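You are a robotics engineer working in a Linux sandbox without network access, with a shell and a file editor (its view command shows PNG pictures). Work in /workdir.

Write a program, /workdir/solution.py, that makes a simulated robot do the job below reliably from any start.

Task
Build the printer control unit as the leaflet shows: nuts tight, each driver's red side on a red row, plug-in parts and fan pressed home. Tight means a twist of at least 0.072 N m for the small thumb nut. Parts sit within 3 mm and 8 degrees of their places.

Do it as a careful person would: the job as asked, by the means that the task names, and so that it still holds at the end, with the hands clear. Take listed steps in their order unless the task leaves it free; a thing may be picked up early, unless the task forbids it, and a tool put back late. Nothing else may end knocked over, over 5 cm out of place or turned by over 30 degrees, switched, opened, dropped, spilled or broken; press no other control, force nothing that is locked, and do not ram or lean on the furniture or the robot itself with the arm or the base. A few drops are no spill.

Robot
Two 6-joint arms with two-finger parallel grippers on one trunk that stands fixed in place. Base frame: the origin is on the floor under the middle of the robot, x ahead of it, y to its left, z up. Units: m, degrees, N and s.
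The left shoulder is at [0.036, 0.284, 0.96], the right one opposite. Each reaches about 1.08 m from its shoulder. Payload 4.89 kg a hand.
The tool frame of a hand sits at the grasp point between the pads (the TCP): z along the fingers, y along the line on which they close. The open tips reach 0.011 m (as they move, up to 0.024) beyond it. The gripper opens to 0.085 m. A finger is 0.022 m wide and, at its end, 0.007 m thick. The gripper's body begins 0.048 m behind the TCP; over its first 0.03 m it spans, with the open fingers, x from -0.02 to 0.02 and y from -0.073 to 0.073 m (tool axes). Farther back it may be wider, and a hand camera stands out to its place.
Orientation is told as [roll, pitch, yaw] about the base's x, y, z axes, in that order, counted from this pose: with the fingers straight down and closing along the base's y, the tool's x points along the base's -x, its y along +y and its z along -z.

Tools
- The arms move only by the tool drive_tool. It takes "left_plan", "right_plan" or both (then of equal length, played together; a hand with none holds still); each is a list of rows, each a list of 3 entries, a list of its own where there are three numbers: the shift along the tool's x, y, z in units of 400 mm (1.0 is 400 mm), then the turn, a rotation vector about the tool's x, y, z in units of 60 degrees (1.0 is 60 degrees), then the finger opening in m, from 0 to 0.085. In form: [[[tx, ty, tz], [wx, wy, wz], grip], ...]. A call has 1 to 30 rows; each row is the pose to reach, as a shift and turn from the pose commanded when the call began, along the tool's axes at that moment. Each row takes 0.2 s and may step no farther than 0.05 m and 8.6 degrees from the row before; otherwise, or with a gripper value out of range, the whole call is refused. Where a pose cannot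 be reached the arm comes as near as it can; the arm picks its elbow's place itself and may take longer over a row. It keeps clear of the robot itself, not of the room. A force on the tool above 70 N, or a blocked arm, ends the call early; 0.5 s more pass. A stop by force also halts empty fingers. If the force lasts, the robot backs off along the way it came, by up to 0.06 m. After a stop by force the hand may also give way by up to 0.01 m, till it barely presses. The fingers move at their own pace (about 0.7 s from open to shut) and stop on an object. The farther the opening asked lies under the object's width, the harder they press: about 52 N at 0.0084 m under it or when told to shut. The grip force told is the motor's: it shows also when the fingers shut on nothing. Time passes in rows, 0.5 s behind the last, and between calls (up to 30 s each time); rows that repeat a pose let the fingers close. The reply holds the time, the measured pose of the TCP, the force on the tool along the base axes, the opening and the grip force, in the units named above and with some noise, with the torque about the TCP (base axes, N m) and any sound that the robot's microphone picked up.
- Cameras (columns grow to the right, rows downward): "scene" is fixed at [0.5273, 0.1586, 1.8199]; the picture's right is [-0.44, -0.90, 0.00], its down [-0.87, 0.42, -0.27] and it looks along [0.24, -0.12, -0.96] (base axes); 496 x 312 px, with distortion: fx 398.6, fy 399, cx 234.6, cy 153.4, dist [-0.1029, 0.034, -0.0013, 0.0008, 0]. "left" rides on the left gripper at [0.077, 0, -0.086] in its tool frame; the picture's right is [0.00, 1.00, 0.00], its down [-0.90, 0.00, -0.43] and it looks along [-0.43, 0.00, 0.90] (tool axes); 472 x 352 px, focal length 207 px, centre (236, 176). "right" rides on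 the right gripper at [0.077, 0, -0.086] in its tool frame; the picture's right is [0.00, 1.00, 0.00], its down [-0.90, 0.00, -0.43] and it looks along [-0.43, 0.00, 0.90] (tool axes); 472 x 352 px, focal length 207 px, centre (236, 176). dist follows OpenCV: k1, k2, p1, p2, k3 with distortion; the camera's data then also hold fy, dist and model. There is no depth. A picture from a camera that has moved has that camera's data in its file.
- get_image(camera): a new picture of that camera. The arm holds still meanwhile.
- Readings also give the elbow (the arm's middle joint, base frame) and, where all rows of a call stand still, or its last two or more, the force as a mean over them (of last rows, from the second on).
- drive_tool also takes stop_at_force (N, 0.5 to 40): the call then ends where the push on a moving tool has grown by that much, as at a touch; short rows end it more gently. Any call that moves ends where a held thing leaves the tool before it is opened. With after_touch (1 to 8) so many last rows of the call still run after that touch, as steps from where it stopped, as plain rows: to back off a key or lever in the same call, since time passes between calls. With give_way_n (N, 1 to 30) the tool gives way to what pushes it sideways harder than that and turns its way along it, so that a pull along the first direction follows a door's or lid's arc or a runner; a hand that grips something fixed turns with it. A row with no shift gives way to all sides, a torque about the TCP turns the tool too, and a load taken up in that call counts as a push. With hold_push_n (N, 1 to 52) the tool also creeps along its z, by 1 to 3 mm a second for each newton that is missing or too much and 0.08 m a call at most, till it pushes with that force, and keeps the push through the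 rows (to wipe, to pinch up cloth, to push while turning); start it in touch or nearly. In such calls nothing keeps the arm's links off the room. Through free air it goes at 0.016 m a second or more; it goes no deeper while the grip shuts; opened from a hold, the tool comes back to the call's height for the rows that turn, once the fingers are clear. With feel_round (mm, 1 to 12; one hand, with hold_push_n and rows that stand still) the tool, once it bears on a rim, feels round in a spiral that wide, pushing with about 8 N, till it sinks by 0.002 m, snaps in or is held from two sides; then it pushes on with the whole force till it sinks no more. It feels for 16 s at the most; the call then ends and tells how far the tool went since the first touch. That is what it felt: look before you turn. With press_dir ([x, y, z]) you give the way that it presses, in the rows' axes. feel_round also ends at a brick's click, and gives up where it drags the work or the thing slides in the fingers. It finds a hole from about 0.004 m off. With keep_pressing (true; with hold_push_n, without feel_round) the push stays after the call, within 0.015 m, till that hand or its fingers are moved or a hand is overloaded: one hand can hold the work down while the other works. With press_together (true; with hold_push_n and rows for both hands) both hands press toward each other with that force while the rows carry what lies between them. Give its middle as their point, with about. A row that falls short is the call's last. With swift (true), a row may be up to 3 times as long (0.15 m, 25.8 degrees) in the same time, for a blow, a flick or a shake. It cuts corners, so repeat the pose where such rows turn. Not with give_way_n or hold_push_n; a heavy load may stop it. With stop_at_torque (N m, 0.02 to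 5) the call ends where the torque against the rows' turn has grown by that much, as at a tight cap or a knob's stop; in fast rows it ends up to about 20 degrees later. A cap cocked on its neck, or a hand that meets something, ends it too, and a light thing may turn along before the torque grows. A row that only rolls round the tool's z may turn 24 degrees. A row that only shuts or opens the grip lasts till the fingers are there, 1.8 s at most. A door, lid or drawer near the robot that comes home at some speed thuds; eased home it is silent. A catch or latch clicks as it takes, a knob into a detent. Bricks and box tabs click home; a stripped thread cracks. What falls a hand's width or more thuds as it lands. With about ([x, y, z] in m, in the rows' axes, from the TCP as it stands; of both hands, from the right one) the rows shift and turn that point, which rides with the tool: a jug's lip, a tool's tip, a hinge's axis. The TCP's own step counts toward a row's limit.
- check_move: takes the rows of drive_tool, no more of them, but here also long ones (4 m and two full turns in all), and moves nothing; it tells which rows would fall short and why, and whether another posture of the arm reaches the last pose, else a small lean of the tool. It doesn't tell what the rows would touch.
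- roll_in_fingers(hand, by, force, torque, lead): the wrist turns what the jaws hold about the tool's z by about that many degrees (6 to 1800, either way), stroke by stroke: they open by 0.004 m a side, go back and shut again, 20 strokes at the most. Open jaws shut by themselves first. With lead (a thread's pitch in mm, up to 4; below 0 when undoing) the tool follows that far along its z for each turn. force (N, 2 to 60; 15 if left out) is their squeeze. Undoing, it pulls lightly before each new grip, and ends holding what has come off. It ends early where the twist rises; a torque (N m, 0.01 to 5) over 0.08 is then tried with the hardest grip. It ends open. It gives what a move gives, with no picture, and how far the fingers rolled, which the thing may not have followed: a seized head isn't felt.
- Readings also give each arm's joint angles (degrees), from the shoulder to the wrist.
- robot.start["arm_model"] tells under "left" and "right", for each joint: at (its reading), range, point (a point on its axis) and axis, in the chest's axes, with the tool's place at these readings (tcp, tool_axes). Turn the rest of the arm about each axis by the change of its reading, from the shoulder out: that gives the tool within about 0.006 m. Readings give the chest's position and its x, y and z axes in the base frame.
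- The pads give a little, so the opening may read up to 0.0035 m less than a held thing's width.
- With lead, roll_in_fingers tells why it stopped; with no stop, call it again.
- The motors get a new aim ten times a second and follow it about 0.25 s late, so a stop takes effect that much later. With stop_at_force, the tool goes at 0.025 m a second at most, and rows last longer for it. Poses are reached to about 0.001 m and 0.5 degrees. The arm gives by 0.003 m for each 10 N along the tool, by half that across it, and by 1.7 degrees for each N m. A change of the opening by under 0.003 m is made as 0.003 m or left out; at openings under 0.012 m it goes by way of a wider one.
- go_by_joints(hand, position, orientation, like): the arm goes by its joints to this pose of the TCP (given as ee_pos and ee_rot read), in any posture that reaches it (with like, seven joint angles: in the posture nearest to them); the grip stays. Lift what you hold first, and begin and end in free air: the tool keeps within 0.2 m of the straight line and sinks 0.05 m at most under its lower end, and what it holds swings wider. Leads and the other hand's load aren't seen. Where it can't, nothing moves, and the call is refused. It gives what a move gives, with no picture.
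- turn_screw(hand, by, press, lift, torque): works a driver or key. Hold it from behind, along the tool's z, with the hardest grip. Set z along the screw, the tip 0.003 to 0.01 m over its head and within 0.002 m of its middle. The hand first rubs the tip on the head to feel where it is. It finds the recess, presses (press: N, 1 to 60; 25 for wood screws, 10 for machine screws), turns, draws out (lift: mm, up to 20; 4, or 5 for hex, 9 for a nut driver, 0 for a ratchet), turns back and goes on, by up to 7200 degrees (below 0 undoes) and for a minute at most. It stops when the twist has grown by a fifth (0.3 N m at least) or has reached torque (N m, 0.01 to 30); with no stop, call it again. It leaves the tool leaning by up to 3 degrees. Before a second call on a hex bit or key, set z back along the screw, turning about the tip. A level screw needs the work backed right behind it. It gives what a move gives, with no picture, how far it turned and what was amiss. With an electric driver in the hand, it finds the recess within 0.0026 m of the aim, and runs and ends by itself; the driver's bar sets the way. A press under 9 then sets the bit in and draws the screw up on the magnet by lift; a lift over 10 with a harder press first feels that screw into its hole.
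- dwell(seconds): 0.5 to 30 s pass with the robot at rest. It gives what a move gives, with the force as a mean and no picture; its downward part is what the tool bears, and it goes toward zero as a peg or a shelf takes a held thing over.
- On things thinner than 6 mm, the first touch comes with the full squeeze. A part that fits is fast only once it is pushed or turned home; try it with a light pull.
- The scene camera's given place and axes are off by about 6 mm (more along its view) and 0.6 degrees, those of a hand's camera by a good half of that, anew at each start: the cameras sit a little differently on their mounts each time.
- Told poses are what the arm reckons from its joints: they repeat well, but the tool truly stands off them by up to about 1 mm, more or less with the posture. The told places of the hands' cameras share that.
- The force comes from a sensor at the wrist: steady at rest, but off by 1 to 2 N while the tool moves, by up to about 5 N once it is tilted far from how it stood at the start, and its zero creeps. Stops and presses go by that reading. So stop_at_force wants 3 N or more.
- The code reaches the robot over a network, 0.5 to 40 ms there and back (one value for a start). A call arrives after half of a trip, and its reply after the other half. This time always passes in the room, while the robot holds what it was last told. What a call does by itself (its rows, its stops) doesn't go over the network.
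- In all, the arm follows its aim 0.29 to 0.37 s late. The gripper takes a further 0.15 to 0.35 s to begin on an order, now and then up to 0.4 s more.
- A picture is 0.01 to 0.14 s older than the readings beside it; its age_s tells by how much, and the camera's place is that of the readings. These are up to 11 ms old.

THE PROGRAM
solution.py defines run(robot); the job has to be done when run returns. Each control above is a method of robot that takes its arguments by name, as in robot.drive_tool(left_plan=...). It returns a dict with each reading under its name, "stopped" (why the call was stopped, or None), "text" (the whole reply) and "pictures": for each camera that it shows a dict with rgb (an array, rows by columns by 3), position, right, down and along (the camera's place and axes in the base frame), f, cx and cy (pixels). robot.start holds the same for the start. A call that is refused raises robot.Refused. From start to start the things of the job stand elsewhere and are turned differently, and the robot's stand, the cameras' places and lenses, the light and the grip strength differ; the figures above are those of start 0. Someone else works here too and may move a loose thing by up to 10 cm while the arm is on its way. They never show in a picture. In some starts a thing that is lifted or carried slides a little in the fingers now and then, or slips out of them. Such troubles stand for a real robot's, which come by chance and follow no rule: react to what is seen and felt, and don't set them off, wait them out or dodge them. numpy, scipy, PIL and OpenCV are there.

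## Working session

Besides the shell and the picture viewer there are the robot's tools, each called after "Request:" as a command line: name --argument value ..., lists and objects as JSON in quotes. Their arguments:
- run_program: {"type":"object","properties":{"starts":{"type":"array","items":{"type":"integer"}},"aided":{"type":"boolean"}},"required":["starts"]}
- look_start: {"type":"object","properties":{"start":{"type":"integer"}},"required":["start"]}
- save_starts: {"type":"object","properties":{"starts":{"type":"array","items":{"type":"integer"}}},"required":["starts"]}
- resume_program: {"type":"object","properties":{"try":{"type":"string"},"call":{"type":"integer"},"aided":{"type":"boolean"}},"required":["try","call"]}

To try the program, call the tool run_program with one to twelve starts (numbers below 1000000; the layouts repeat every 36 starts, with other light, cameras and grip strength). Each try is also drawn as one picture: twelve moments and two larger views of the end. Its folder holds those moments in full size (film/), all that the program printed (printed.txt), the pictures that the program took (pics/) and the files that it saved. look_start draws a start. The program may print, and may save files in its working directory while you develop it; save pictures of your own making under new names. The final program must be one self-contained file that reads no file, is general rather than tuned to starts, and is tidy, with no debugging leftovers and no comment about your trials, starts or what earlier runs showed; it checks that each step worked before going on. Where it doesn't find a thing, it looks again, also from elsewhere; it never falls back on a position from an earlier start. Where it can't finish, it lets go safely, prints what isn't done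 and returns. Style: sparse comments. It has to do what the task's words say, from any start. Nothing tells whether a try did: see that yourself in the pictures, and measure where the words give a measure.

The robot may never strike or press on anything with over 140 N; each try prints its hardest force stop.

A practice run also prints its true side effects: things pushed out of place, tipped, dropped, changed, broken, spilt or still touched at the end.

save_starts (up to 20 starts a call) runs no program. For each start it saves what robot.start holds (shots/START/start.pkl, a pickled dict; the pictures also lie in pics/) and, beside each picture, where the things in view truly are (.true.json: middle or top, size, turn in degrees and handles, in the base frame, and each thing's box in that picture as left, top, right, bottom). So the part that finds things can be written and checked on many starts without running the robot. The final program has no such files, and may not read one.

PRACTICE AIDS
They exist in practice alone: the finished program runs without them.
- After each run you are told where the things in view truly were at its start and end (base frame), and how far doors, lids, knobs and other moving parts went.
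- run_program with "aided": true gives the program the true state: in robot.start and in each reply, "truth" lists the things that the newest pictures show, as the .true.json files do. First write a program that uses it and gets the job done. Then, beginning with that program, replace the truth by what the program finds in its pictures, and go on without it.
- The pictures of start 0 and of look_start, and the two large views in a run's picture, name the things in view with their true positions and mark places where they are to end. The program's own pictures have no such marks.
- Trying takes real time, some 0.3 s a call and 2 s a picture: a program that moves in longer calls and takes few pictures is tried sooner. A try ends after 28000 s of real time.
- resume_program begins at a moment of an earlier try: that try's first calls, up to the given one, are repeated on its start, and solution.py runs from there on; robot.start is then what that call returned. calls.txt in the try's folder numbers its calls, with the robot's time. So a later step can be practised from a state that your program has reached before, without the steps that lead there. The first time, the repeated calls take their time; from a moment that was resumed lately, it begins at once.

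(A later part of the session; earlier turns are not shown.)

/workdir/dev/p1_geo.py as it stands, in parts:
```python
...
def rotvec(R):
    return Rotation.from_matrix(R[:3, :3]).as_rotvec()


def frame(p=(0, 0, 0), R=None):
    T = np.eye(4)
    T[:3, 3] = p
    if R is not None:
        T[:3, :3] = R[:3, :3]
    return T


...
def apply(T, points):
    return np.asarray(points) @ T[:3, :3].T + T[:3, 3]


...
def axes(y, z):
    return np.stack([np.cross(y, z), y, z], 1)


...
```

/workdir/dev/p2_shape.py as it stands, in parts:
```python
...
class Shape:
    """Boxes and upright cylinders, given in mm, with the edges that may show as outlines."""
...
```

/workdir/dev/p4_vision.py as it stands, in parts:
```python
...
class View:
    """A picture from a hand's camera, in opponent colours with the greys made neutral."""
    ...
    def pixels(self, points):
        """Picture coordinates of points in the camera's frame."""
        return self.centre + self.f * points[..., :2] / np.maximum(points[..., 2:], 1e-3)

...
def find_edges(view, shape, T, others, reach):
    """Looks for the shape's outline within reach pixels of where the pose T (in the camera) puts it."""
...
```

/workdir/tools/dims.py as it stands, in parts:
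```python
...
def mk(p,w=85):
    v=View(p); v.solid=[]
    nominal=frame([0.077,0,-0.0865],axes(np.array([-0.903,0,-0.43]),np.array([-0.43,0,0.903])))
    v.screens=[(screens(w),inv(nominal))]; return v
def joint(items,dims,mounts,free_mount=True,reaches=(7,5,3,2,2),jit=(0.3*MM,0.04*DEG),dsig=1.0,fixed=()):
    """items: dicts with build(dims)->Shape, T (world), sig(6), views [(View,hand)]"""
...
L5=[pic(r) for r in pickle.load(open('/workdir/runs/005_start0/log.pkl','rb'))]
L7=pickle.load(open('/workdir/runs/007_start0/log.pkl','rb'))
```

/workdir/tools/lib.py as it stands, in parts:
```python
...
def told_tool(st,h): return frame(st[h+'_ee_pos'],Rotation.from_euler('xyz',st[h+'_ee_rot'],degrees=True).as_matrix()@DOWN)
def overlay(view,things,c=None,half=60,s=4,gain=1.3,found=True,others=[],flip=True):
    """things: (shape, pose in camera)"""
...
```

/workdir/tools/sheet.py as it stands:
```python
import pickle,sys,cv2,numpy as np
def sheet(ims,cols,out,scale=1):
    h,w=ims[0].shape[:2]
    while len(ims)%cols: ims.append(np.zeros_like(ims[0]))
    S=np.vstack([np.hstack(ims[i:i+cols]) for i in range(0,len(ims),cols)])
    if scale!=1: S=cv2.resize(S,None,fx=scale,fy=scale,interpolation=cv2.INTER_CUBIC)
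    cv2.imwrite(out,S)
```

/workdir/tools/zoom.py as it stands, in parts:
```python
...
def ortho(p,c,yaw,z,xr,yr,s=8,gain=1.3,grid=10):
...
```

View /workdir/v/a.png

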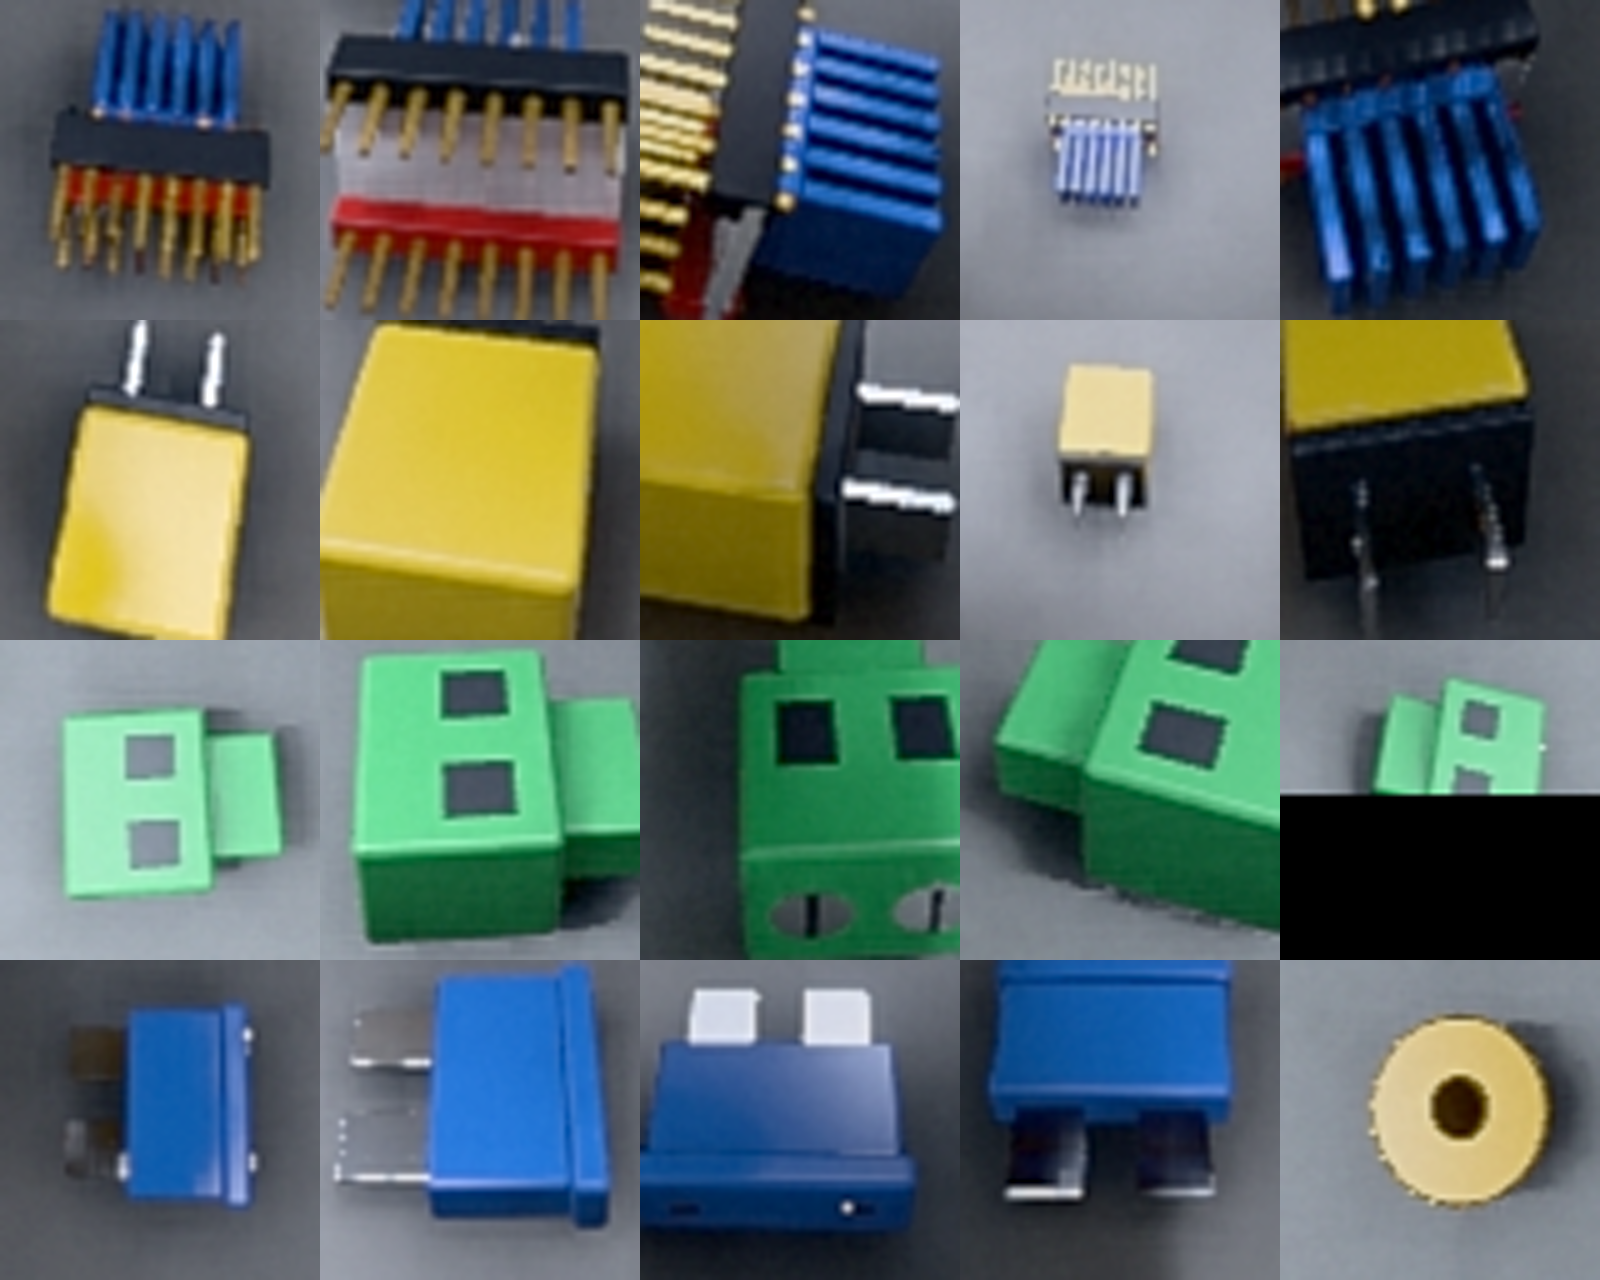

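```bash
cd /workdir && cat > dev/fitparts.py <<'E'
exec(open('/workdir/tools/dims.py').read())
r1=pickle.load(open('/tmp/r1.pkl','rb'))
print(r1['dims'])
def psu(d):
    d=r1['dims']
    s=[box('steel',0,0,215,115,0,d['cz'],trust=0.3),box('deck',0,0,d['kx'],d['ky'],d['cz'],d['kz'],trust=0.5)]
    for y in(-1,1): s+=[box('orange',0,y*d['oy'],d['ol'],d['ow'],d['kz'],d['oz']),box('hole',0,y*d['oy'],d['osl'],d['osw'],d['oz']-.1,d['oz']+.02,trust=0.3)]
    s+=[box('gold',d['lx'],d['ly'],d['ll'],d['lw'],d['kz']-.1,d['kz']+.1)]
    for x in(-1,1):
        for y in(-1,1): s+=[rod('steel',x*d['ux'],y*d['uy'],d['ud'],d['kz'],d['uz'])]
    return Shape(s)
def driver(d):
    s=[box('red',-d['d_hx'],0,d['d_hw'],d['d_l'],0,d['d_hz']),box('black',d['d_hx'],0,d['d_hw'],d['d_l'],0,d['d_hz']),
       box('white',0,0,2*d['d_hx']-d['d_hw'],d['d_l']-0.2,d['d_p0'],d['d_hz']-0.1,trust=0.3),
       box('blue',0,0,d['d_sx'],d['d_sy'],d['d_hz'],d['d_top'])]
    for x in(-1,1): s+=[box('brass',x*6.35,(k-3.5)*2.54,0.64,0.64,-d['d_pin'],0,trust=0) for k in range(8)]
    return Shape(s)
def relay(d):
    return Shape([box('black',0,0,d['r_bx'],d['r_by'],0,d['r_bz']),box('yellow',0,0,d['r_x'],d['r_y'],d['r_bz'],d['r_top'],bevel=0.3)]+[box('steel',k*4,0,0.8,6,-7,0,trust=0) for k in(-1,1)])
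def plug(d):
    return Shape([box('green',0,0,d['p_x'],d['p_y'],0,d['p_top'],bevel=0.2),box('green',0,0,d['p_nx'],d['p_ny'],-d['p_nz'],0)]+[box('black',d['p_x']/2,k*d['p_hy'],0.1,d['p_hw'],d['p_h0'],d['p_h1']) for k in(-1,1)])
def fuse(d):
    return Shape([box('blue',0,0,d['f_x'],d['f_y'],0,d['f_z'],bevel=0.2),box('blue',0,0,d['f_cx'],d['f_cy'],d['f_z'],d['f_top'],bevel=0.2)]+[box('steel',0,k*d['f_by'],0.7,d['f_bw'],-d['f_bl'],0,trust=0.5) for k in(-1,1)])
def nut(d):
    return Shape([rod('brass',0,0,d['n_d'],d['n_z'],d['n_top']),rod('brass',0,0,d['n_b'],0,d['n_z']),rod('hole',0,0,d['n_h'],d['n_top']-.1,d['n_top']+.02)])
def standoff(d):
    return Shape([rod('white',0,0,d['s_d'],0,d['s_top']),rod('hole',0,0,d['s_h'],d['s_top']-.1,d['s_top']+.02)])
dims=dict(d_hx=6.35,d_hw=2.5,d_l=20.3,d_hz=5,d_p0=2.5,d_sx=10,d_sy=14,d_top=15.5,d_pin=6,
 r_bx=16,r_by=15,r_bz=1.5,r_x=15.5,r_y=15,r_top=20,p_x=12,p_y=16,p_top=13.5,p_nx=6,p_ny=10.6,p_nz=7,p_hy=3.8,p_hw=4,p_h0=3,p_h1=7,
 f_x=4,f_y=18,f_z=10,f_cx=5,f_cy=19,f_top=12.3,f_by=4.6,f_bw=5.2,f_bl=6.5,n_d=16,n_z=6,n_top=12,n_b=9,n_h=4.5,s_d=13,s_top=12,s_h=5)
S=[3*MM,3*MM,0.05*MM,1e-4,1e-4,1*DEG]; S6=[2*MM,2*MM,0.3*MM,1*DEG,1*DEG,3*DEG]
def lying(p,yaw,tilt,mid,axis=Y): return frame(p,rot(Z*yaw*DEG)@rot(axis*tilt*DEG))@frame([0,0,-mid*MM])
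tr={}
for p in L5[9:]:
    pass
items=[dict(name='psu',build=psu,T=r1['T'][1],sig=[0.2*MM,0.2*MM,.05*MM,1e-4,1e-4,0.05*DEG],views=[(mk(p),'left') for p in L7[22:26]])]
m0={'left':np.eye(4),'right':r1['mounts']['right']}
r=joint(items,dims,m0,fixed=list(dims),reaches=(10,8,5,3,2))
m0=r['mounts']
if __name__=='__main__':
  def best(name,build,views,c,tilt,axis,mid):
    out=[]
    sh=build(dims)
    for yaw in range(0,360,6):
        T=lying(c,yaw,tilt,mid,axis); sc=0
        for v,h in views[:3]:
            Tc=inv(v.told@m0[h])@T
            P,uv,n,w,cl=find_edges(v,sh,Tc,[],4)
            sc+=(w*cl*np.exp(-((v.pixels(apply(Tc,P))-uv)**2).sum(1)/9)).sum()
        out.append((sc,yaw))
    print(name,sorted(out)[::-1][:4]); return dict(name=name,build=build,T=lying(c,max(out)[1],tilt,mid,axis),sig=S6,views=views)
  V=lambda a,b,h:[(mk(p),h) for p in L5[a:b]]
  items=[best('driver',driver,V(26,31,'left'),(0.774,0.337,0.737),-104,Y,5),best('relay',relay,V(31,36,'left'),(0.77,0.275,0.7375),90,X,6.5),
   best('plug',plug,V(9,14,'right'),(0.778,-0.152,0.736),-90,Y,3.5),best('fuse',fuse,V(36,40,'left'),(0.781,0.23,0.732),87,Y,3),
   dict(name='nut',build=nut,T=frame([0.738,-0.351,0.73]),sig=S,views=V(14,16,'right')),dict(name='standoff',build=standoff,T=frame([0.704,0.369,0.73]),sig=S,views=V(40,42,'left'))]
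  r=joint(items,dims,m0,fixed=list(dims),reaches=(8,6,4),free_mount=False)
  for it,T in zip(items,r['T']): it['T']=T
  r=joint(items,dims,m0,reaches=(6,5,4,3,2,2),free_mount=False)
  pickle.dump({k:r[k] for k in('dims','mounts','T')},open('/tmp/r2.pkl','wb'))
  sh=r['shots']
  sheet([overlay(v,[(s,T)],half=40,s=4) for k in sh for v,s,T in k][:25],5,'/workdir/v/a.png')
E
python3 dev/fitparts.py
```

```text
{'hx': np.float64(79.49895115927279), 'hy': np.float64(19.127897175482367), 'ring': np.float64(11.547625369987452), 'sy': np.float64(-26.990133671517427), 'sl': np.float64(141.59948618141323), 'sw': np.float64(2.4955501195678056), 'dp': np.float64(26.174851808415983), 'dx': np.float64(-0.07700976862787809), 'dy': np.float64(14.647078718008016), 'dl': np.float64(22.612057249536257), 'dz': np.float64(9.991774729346364), 'rx': np.float64(6.351478022099418), 'rw': np.float64(4.757050434475769), 'bx': np.float64(2.4247162573779124), 'bw': np.float64(12.472181310152074), 'f1': np.float64(-50.30916233336903), 'f2': np.float64(-27.195617694556116), 'fy': np.float64(-15.060507942141598), 'fw': np.float64(9.276406671174891), 'fl': np.float64(21.06069416592107), 'fz': np.float64(10.018046278001808), 'fsw': np.float64(1.5624904257388808), 'fsl': np.float64(14.701218885738115), 'r0': np.float64(0.021442589406935806), 'ry': np.float64(-17.01524493084379), 'rsx': np.float64(17.568391313313835), 'rsy': np.float64(15.171349264858941), 'rz': np.float64(10.083357629272616), 'rb': np.float64(4.019771084690068), 'rhw': np.float64(1.5014201178635664), 'rhl': np.float64(6.560238631290731), 'p1': np.float64(27.193850444656366), 'p2': np.float64(51.32317854947151), 'py': np.float64(-16.99742976902034), 'pw': np.float64(11.284411053248439), 'pl': np.float64(15.79695826266787), 'pz': np.float64(10.058488633390844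), 'phw': np.float64(6.652975993337898), 'phl': np.float64(11.180421007530418), 'cz': np.float64(29.138944691606078), 'kx': np.float64(208.87393803684105), 'ky': np.float64(109.88504212008671), 'kz': np.float64(35.59234547147598), 'oy': np.float64(44.33323124094414), 'ol': np.float64(40.626515855766016), 'ow': np.float64(12.17253993290784), 'oz': np.float64(43.7879542753103), 'osl': np.float64(30.524836967663017), 'osw': np.float64(3.3123047599397353), 'lx': np.float64(-60.48895921330682), 'ly': np.float64(-45.38620594669194), 'll': np.float64(40.87174265153176), 'lw': np.float64(12.574652597896259), 'ux': np.float64(79.61970931774594), 'uy': np.float64(19.20213532469974), 'ud': np.float64(3.386738834705145), 'uz': np.float64(55.05188231513224), 'L': np.float64(94.3071429769687), 'h': np.float64(40.371835024205836), 'H': np.float64(44.74312033256288), 'fa': np.float64(39.99997843384803), 'ft': np.float64(54.58715102576366), 'lt': np.float64(5.450047318500106), 'ty': np.float64(44.15820975797786), 'tl': np.float64(30.009312994825667), 'tw': np.float64(2.658014809380881), 'th': np.float64(2.398595656560941)}
reach 10 n 3385 median|e| 0.407
reach 8 n 3540 median|e| 0.304
reach 5 n 3517 median|e| 0.239
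reach 3 n 3540 median|e| 0.226
reach 2 n 3540 median|e| 0.217
{}
left mount [-1.2379 -2.7658 -3.1224] [-0.1017  0.0843  0.1923] sd [0.2809 0.2723 0.1875]
right mount [0. 0. 0.] [0. 0. 0.] sd [3. 3. 3.]
psu [0.8554 0.0021 0.73  ] [ -0.0016   0.001  -91.6208]
jitter rms [0.3165 0.2496 0.1587 0.0156 0.0126 0.0076]
driver [(np.float64(162.91605592229303), 42), (np.float64(158.36235199935885), 60), (np.float64(156.53405860659632), 48), (np.float64(155.5982524557661), 54)]
relay [(np.float64(106.50159937319636), 270), (np.float64(105.6009942664766), 276), (np.float64(98.43507051603922), 288), (np.float64(97.89886421345227), 294)]
plug [(np.float64(146.3709294753171), 294), (np.float64(143.75966448254383), 300), (np.float64(140.0553064766884), 306), (np.float64(138.60836795500728), 288)]
fuse [(np.float64(134.6551098952262), 276), (np.float64(131.44548010281991), 264), (np.float64(131.31594866899735), 270), (np.float64(127.08472987487312), 258)]
reach 8 n 3059 median|e| 1.014
reach 6 n 3014 median|e| 0.528
reach 4 n 3039 median|e| 0.459
{}
left mount [-0.  0.  0.] [-0. -0. -0.] sd [0.0003 0.0003 0.0003]
right mount [-0.  0.  0.] [-0. -0. -0.] sd [0.0003 0.0003 0.0003]
driver [0.778  0.3403 0.738 ] [-178.6043  -75.7072 -139.3637]
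relay [0.7746 0.2726 0.7368] [  90.7585   -0.1614 -100.019 ]
plug [ 0.7764 -0.1545  0.7364] [154.9035 -89.1928 118.5968]
fuse [0.78   0.232  0.7318] [ -0.9945  88.2868 -91.4951]
nut [ 0.7358 -0.3508  0.73  ] [-0.      0.      0.0203]
standoff [0.7024 0.3681 0.73  ] [-0.      0.     -0.0686]
jitter rms [0.2465 0.324  0.3151 0.0119 0.0076 0.0032]
reach 6 n 3025 median|e| 0.236
reach 5 n 3040 median|e| 0.224
reach 4 n 3045 median|e| 0.219
reach 3 n 3043 median|e| 0.204
reach 2 n 3064 median|e| 0.196
reach 2 n 3054 median|e| 0.194
{'d_hx': (6.15, 0.22), 'd_hw': (2.14, 0.45), 'd_l': (19.39, 0.33), 'd_hz': (5.35, 0.21), 'd_p0': (2.47, 0.54), 'd_sx': (9.85, 0.67), 'd_sy': (13.4, 0.42), 'd_top': (15.79, 0.25), 'd_pin': (6.0, 1.0), 'r_bx': (16.18, 0.18), 'r_by': (14.03, 0.33), 'r_bz': (2.02, 0.14), 'r_x': (16.27, 0.1), 'r_y': (14.46, 0.19), 'r_top': (20.29, 0.14), 'p_x': (12.16, 0.15), 'p_y': (15.91, 0.09), 'p_top': (13.94, 0.1), 'p_nx': (5.35, 0.3), 'p_ny': (10.96, 0.18), 'p_nz': (7.16, 0.11), 'p_hy': (3.83, 0.04), 'p_hw': (3.89, 0.08), 'p_h0': (2.89, 0.1), 'p_h1': (7.77, 0.11), 'f_x': (3.65, 0.32), 'f_y': (18.43, 0.14), 'f_z': (10.22, 0.26), 'f_cx': (5.26, 0.39), 'f_cy': (19.37, 0.19), 'f_top': (12.69, 0.11), 'f_by': (4.68, 0.08), 'f_bw': (5.37, 0.17), 'f_bl': (6.17, 0.14), 'n_d': (15.42, 0.13), 'n_z': (4.27, 0.44), 'n_top': (12.42, 0.37), 'n_b': (10.08, 0.6), 'n_h': (4.67, 0.18), 's_d': (13.17, 0.12), 's_top': (11.44, 0.29), 's_h': (4.26, 0.15)}
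left mount [-0.  0.  0.] [-0. -0. -0.] sd [0.0003 0.0003 0.0003]
right mount [-0.  0.  0.] [-0. -0. -0.] sd [0.0003 0.0003 0.0003]
driver [0.7785 0.3403 0.7379] [-178.4427  -75.6784 -140.0613]
relay [0.7747 0.2727 0.7365] [ 90.3604  -0.3954 -99.5072]
plug [ 0.7763 -0.1548  0.7361] [103.4647 -89.6852 169.6877]
fuse [0.7801 0.2323 0.7313] [ -5.0225  89.0454 -95.5241]
nut [ 0.7356 -0.3508  0.73  ] [-0.      0.      0.0203]
standoff [0.7024 0.3681 0.73  ] [-0.      0.     -0.1296]
jitter rms [0.1752 0.2878 0.1637 0.0101 0.0054 0.0023]
```

View /workdir/v/a.png

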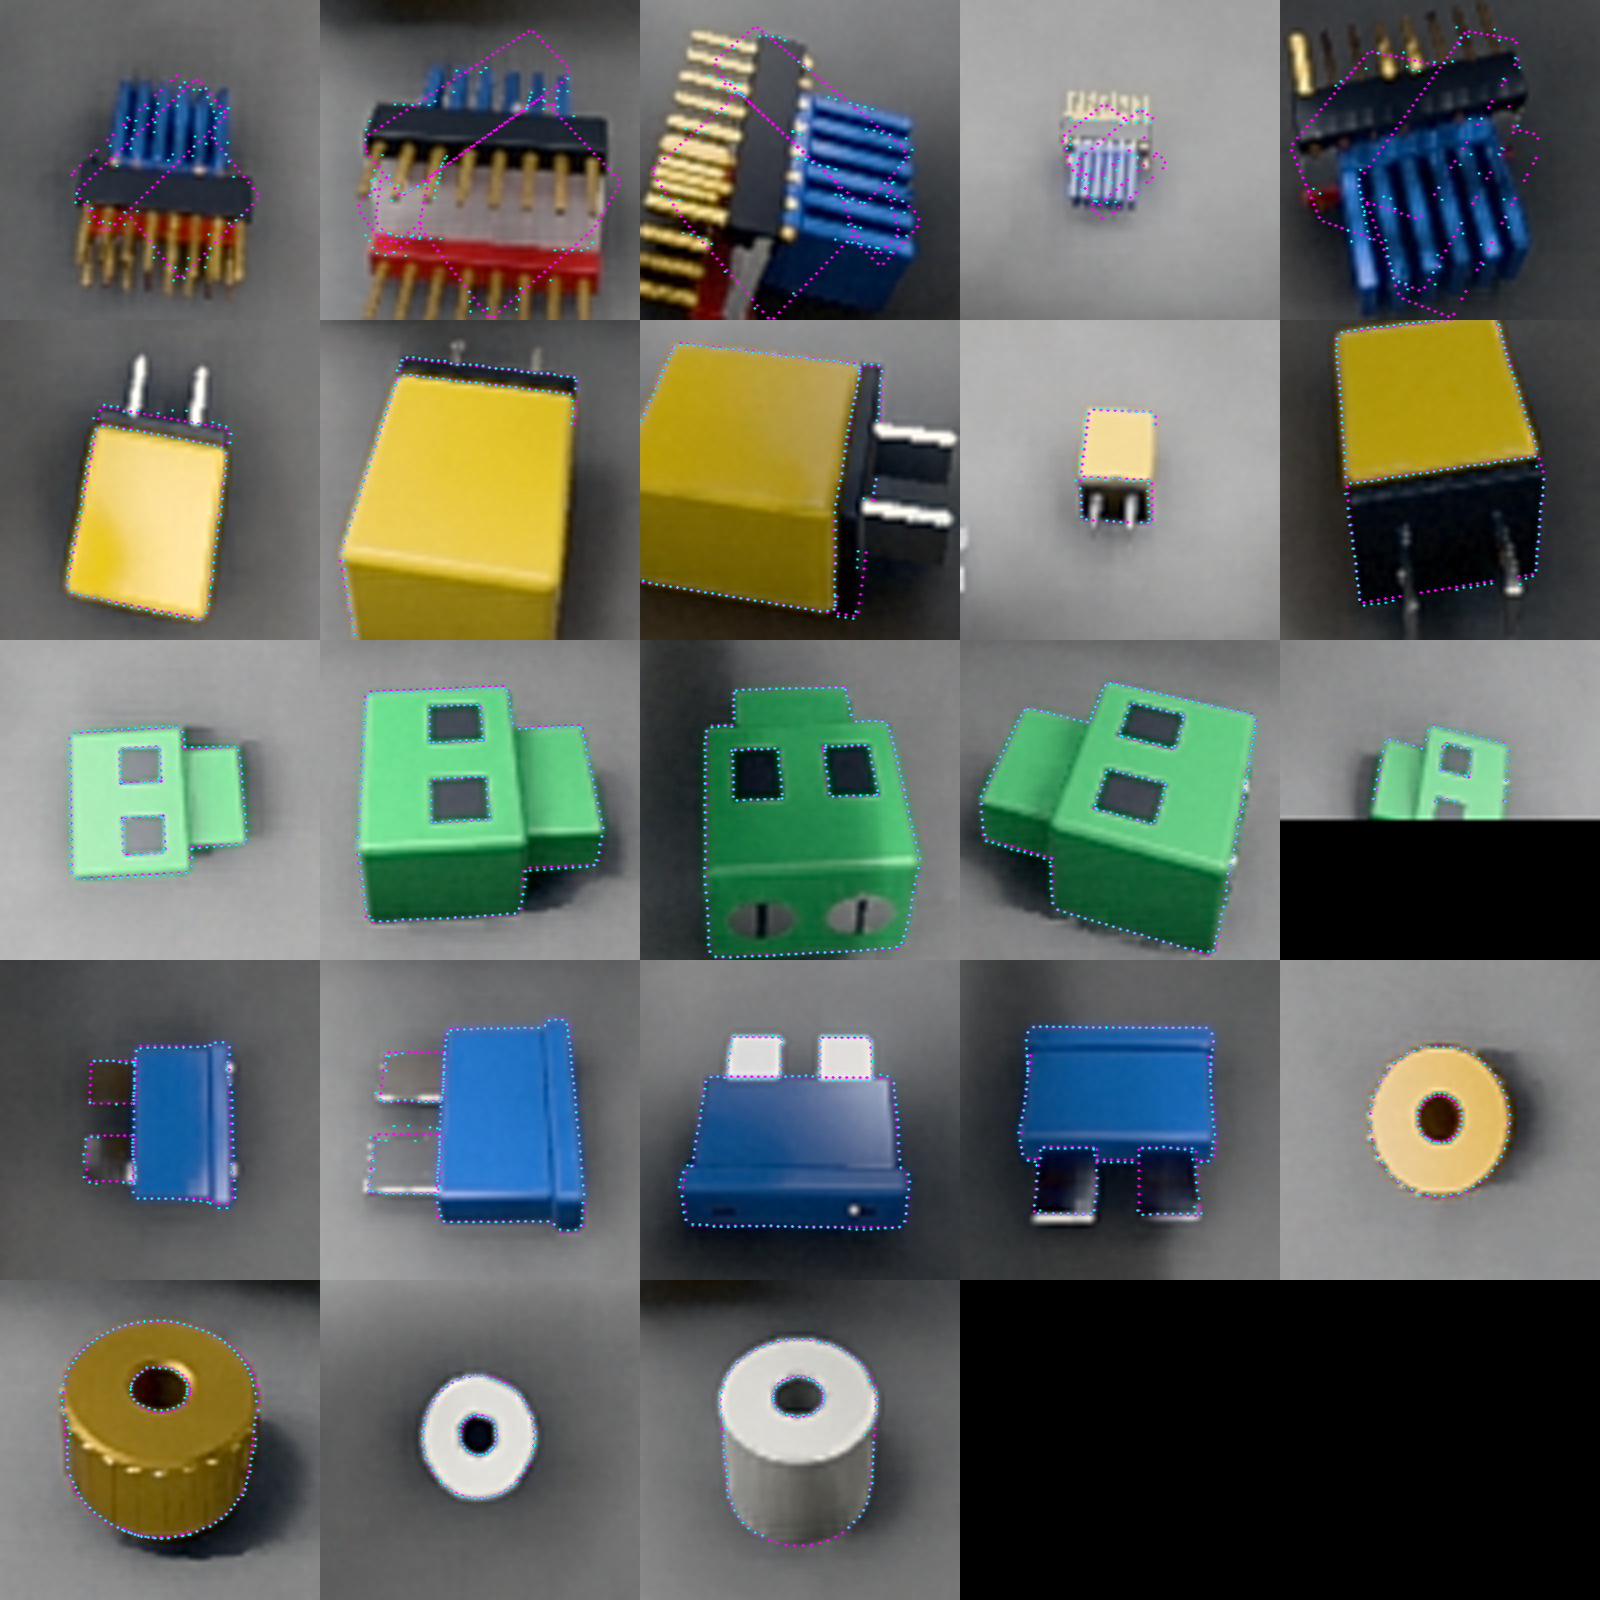

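```bash
cd /workdir && cat > /tmp/t2.py <<'E'
__name__='x'
exec(open('/workdir/dev/fitparts.py').read())
V=lambda a,b,h:[(mk(p),h) for p in L5[a:b]]
def fan(d):
    s=[box('orange',0,0,d['W'],d['L'],d['h'],d['H']),box('black',0,0,d['fa'],d['fa'],d['H'],d['ft'])]
    for y in(-1,1): s+=[box('orange',0,y*(d['L']-d['lt'])/2,d['W'],d['lt'],0,d['h']),box('orange',0,y*d['ty'],d['tl'],d['tw'],-d['th'],0)]
    return Shape(s)
dims.update(W=44,L=94,h=36,H=40,fa=40,ft=50,lt=5.4,ty=44,tl=30,tw=2.7,th=7)
Tf=r1['T'][2]@frame([0,0,4.6*MM])
items=[dict(name='driver',build=driver,T=lying((0.776,0.338,0.737),174,-104,5),sig=S6,views=V(26,31,'left')),
 dict(name='fan',build=fan,T=Tf,sig=S,views=[(mk(p),'right') for p in L7[6:13]]+V(16,21,'right'))]
r=joint(items,dims,m0,fixed=list(dims),reaches=(8,6,4),free_mount=False)
for it,T in zip(items,r['T']): it['T']=T
r=joint(items,dims,m0,reaches=(6,5,4,3,2,2),free_mount=False,fixed=[k for k in dims if k[:2] in('r_','p_','f_','n_','s_')])
sh=r['shots']
a=[overlay(v,[(s,T)],half=40,s=4) for v,s,T in sh[0]]
b=[overlay(v,[(s,T)],half=(100,80),s=2) for v,s,T in sh[1]][:8]
c=[cv2.resize(np.ascontiguousarray(p['rgb'][::-1,::-1,::-1]),(533,397)) for p in L5[42:45]]
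S_=np.vstack([np.hstack(a),np.hstack(b[:4]),np.hstack(b[4:]),np.pad(np.hstack(c),((0,0),(0,1),(0,0)))])
cv2.imwrite('/workdir/v/a.png',S_)
E
python3 /tmp/t2.py | tail -12
```

```text
reach 6 n 4873 median|e| 0.185
reach 5 n 4883 median|e| 0.181
reach 4 n 4880 median|e| 0.177
reach 3 n 4883 median|e| 0.172
reach 2 n 4878 median|e| 0.166
reach 2 n 4852 median|e| 0.164
{'d_hx': (6.4, 0.08), 'd_hw': (2.55, 0.15), 'd_l': (20.68, 0.13), 'd_hz': (4.62, 0.1), 'd_p0': (2.46, 0.22), 'd_sx': (9.46, 0.25), 'd_sy': (14.31, 0.14), 'd_top': (16.05, 0.12), 'd_pin': (6.0, 1.0), 'W': (43.97, 0.11), 'L': (94.22, 0.09), 'h': (35.91, 0.11), 'H': (40.24, 0.11), 'fa': (39.96, 0.09), 'ft': (50.09, 0.12), 'lt': (5.54, 0.07), 'ty': (44.17, 0.06), 'tl': (29.94, 0.35), 'tw': (2.69, 0.16), 'th': (6.75, 0.13)}
left mount [-0.  0.  0.] [-0. -0. -0.] sd [0.0003 0.0003 0.0003]
right mount [0. 0. 0.] [-0.  0. -0.] sd [0.0003 0.0003 0.0003]
driver [0.7682 0.3361 0.7373] [179.9697 -75.6519  -5.3793]
fan [ 0.6909 -0.0152  0.752 ] [-138.5616   89.9982  -31.7729]
jitter rms [0.1545 0.2332 0.1458 0.0093 0.004  0.005 ]
```

View /workdir/v/a.png

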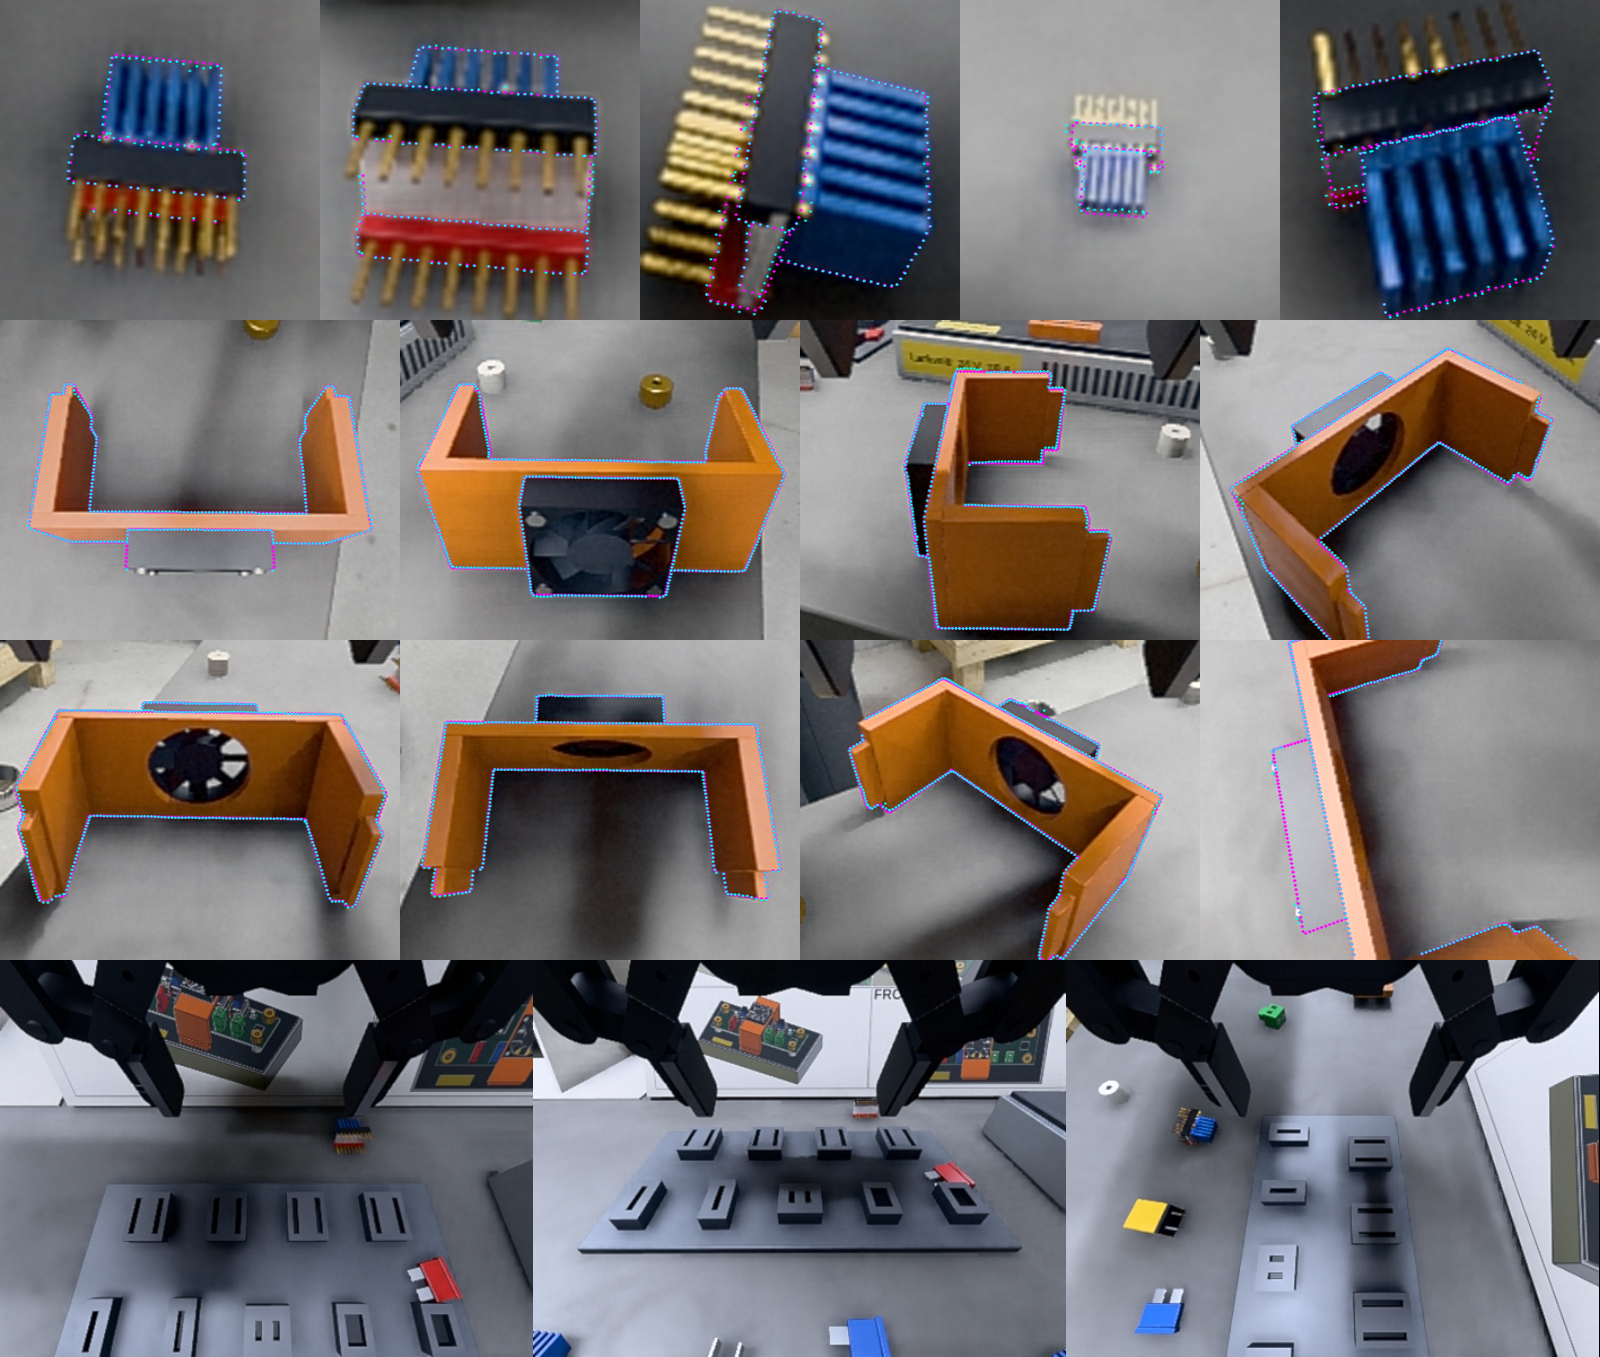

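```bash
cd /workdir && cat > /tmp/t3.py <<'E'
exec(open('/workdir/tools/dims.py').read())
for p in L7:
    h=p['hand']; v=View(p); C=inv(told_tool(p['state'],h))@v.told
    nominal=frame([0.077,0,-0.0865],axes(np.array([-0.903,0,-0.43]),np.array([-0.43,0,0.903])))
    print(h,p['name'],(C[:3,3]*1000).round(2),(rotvec(inv(nominal)@C)/DEG).round(2),p['state'][h+'_ee_pos'],p['state'][h+'_ee_rot'],p.get('age_s'))
print({k:v for k,v in L7[0].items() if k not in('rgb','truth')})
exec(open('/workdir/tools/zoom.py').read())
a=ortho(L5[42],(0.865,0.25),-90,0.742,(-100,100),(-50,50),s=6,gain=1.5)
b=ortho(L5[44],(0.865,0.25),-90,0.742,(-100,100),(-50,50),s=6,gain=1.5)
cv2.imwrite('/workdir/v/a.png',np.vstack([a,b]))
E
python3 /tmp/t3.py
```

```text
right board [ 76.5   -1.27 -86.04] [-0.08 -0.08 -0.06] [0.9024, -0.3327, 0.8008] [0.3, 0.2, -98.0] 0.027
right board [ 76.64  -1.47 -85.84] [-0.04  0.04 -0.03] [0.9087, -0.2871, 0.8006] [-0.3, -20.2, -98.1] 0.047
right board [ 75.79  -0.75 -85.62] [-0.08  0.02 -0.03] [0.8738, -0.3066, 0.7996] [-0.1, -10.1, -150.1] 0.039
right board [ 75.46  -0.8  -86.44] [-0.06 -0.01  0.04] [0.8639, -0.3128, 0.8001] [0.0, 15.2, -149.7] 0.037
right board [ 77.52  -0.99 -86.76] [-0.03  0.01 -0.04] [0.9228, -0.3028, 0.7998] [-0.2, -19.9, -49.9] 0.047
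right board [ 75.51   0.79 -86.41] [-0.03  0.09  0.02] [0.878, -0.2596, 0.7999] [-0.2, 9.9, 140.0] 0.031
right fan [ 76.98  -1.47 -86.17] [-0.    0.02 -0.07] [0.6996, -0.0399, 0.8103] [-0.1, -0.2, -73.2] 0.022
right fan [ 77.32  -1.5  -86.14] [-0.05  0.04 -0.07] [0.6904, -0.0078, 0.8101] [-0.7, -26.5, -73.0] 0.048
right fan [ 78.21   0.29 -87.05] [ 0.02 -0.02 -0.02] [0.6754, 0.002, 0.8102] [-0.2, -30.3, 17.1] 0.025
right fan [ 77.48   0.9  -86.22] [-0.03  0.06 -0.  ] [0.6923, 0.0151, 0.8095] [0.3, -19.9, 59.8] 0.042
right fan [ 76.7    1.41 -85.97] [ 0.   -0.02  0.03] [0.683, 0.0144, 0.8101] [-0.4, -30.1, 107.5] 0.024
right fan [ 76.29   1.59 -86.09] [-0.02  0.03  0.06] [0.6693, 0.0589, 0.8097] [0.2, 0.0, 107.1] 0.043
right fan [ 75.55   0.81 -85.81] [ 0.01 -0.01  0.02] [0.6842, 0.0059, 0.8102] [0.1, -20.0, 149.7] 0.025
right psu [ 78.25  -0.21 -86.01] [ 0.01  0.03 -0.04] [0.8644, 0.0026, 0.8204] [0.1, -0.3, 0.1] 0.039
right psu [ 77.66   1.   -86.28] [ 0.01 -0.03  0.01] [0.8502, -0.005, 0.8206] [0.1, -9.8, 45.0] 0.023
right psu [ 77.16   1.49 -86.27] [-0.04 -0.05  0.03] [0.8474, -0.0552, 0.8194] [0.0, -20.1, 80.0] 0.04
right psu [ 77.81  -1.05 -86.24] [-0.01  0.   -0.03] [0.85, 0.0082, 0.8199] [-0.1, -10.2, -44.9] 0.047
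right psu [ 76.65  -1.8  -86.37] [-0.04  0.05 -0.04] [0.8571, -0.0545, 0.8202] [0.0, 0.1, -90.0] 0.03
right psu [ 75.98   1.1  -86.33] [0.03 0.04 0.05] [0.8392, 0.0224, 0.8208] [0.1, -0.1, 129.8] 0.051
left fingers [ 75.59  -0.3  -86.34] [-0.04  0.08 -0.02] [0.7001, 0.0233, 0.9553] [0.2, -54.9, -90.2] 0.026
left fingers [ 75.45  -0.2  -86.31] [-0.02 -0.01 -0.02] [0.7001, 0.0233, 0.9554] [0.2, -54.9, -90.1] 0.049
left fingers [ 75.53  -0.2  -86.25] [-0.02 -0.01 -0.02] [0.7001, 0.0233, 0.9555] [0.2, -54.9, -90.1] 0.035
left psu [ 77.16  -0.1  -87.3 ] [-0.04 -0.05 -0.04] [0.8621, 0.0008, 0.8175] [0.2, 0.3, -0.3] 0.017
left psu [ 76.61  -0.35 -87.35] [-0.03 -0.07  0.01] [0.8505, 0.0093, 0.8205] [0.2, -10.2, -45.1] 0.034
left psu [ 76.17  -0.31 -86.84] [-0.06  0.01 -0.02] [0.847, 0.0589, 0.8204] [-0.2, -20.2, -79.9] 0.018
left psu [ 77.1   -0.33 -87.39] [-0.01  0.02 -0.06] [0.8502, 0.005, 0.8189] [0.2, -6.5, 28.1] 0.027
{'position': array([ 0.9113, -0.257 ,  0.8871]), 'right': array([ 0.9904, -0.1388,  0.0036]), 'down': array([-0.1269, -0.8948,  0.4281]), 'along': array([-0.0562, -0.4244, -0.9037]), 'f': 207.3, 'cx': 236.0, 'cy': 176.0, 'age_s': 0.027, 'state': {'stopped': None, 'time_s': 67.5, 'left_ee_pos': [0.5964, 0.1899, 1.0006], 'left_ee_rot': [0.0, 0.1, 0.0], 'left_ft_force': [-0.6, -0.4, 0.3], 'left_mean force': [-0.62, -0.38, 0.24], 'left_wrist_torque': [0.06, -0.08, 0.01], 'left_grip_width': 0.0853, 'left_grasp_force': 0.0, 'left_joint angles': [9.9, 13.4, 0.0, 96.0, 109.4, 90.0, 9.9], 'left_elbow': [0.156, 0.3962, 1.3731], 'right_ee_pos': [0.9024, -0.3327, 0.8008], 'right_ee_rot': [0.3, 0.2, -98.0], 'right_ft_force': [-0.3, 0.4, 0.6], 'right_mean force': [-0.05, 0.37, 0.47], 'right_wrist_torque': [-0.06, -0.05, -0.01], 'right_grip_width': 0.0848, 'right_grasp_force':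 0.0, 'right_joint angles': [-3.2, 59.5, 0.0, 50.3, 110.1, 89.9, 94.8], 'right_elbow': [0.4262, -0.4343, 1.176], "right joints allow a turn about the tool's z of": [80.0, -270.0], 'chest position': [-0.0001, 0.0001, 0.9601], 'chest axes': [[1.0, 0.0, 0.0], [0.0, 1.0, 0.0], [0.0, 0.0, 1.0]]}, 'name': 'board', 'hand': 'right'}
```

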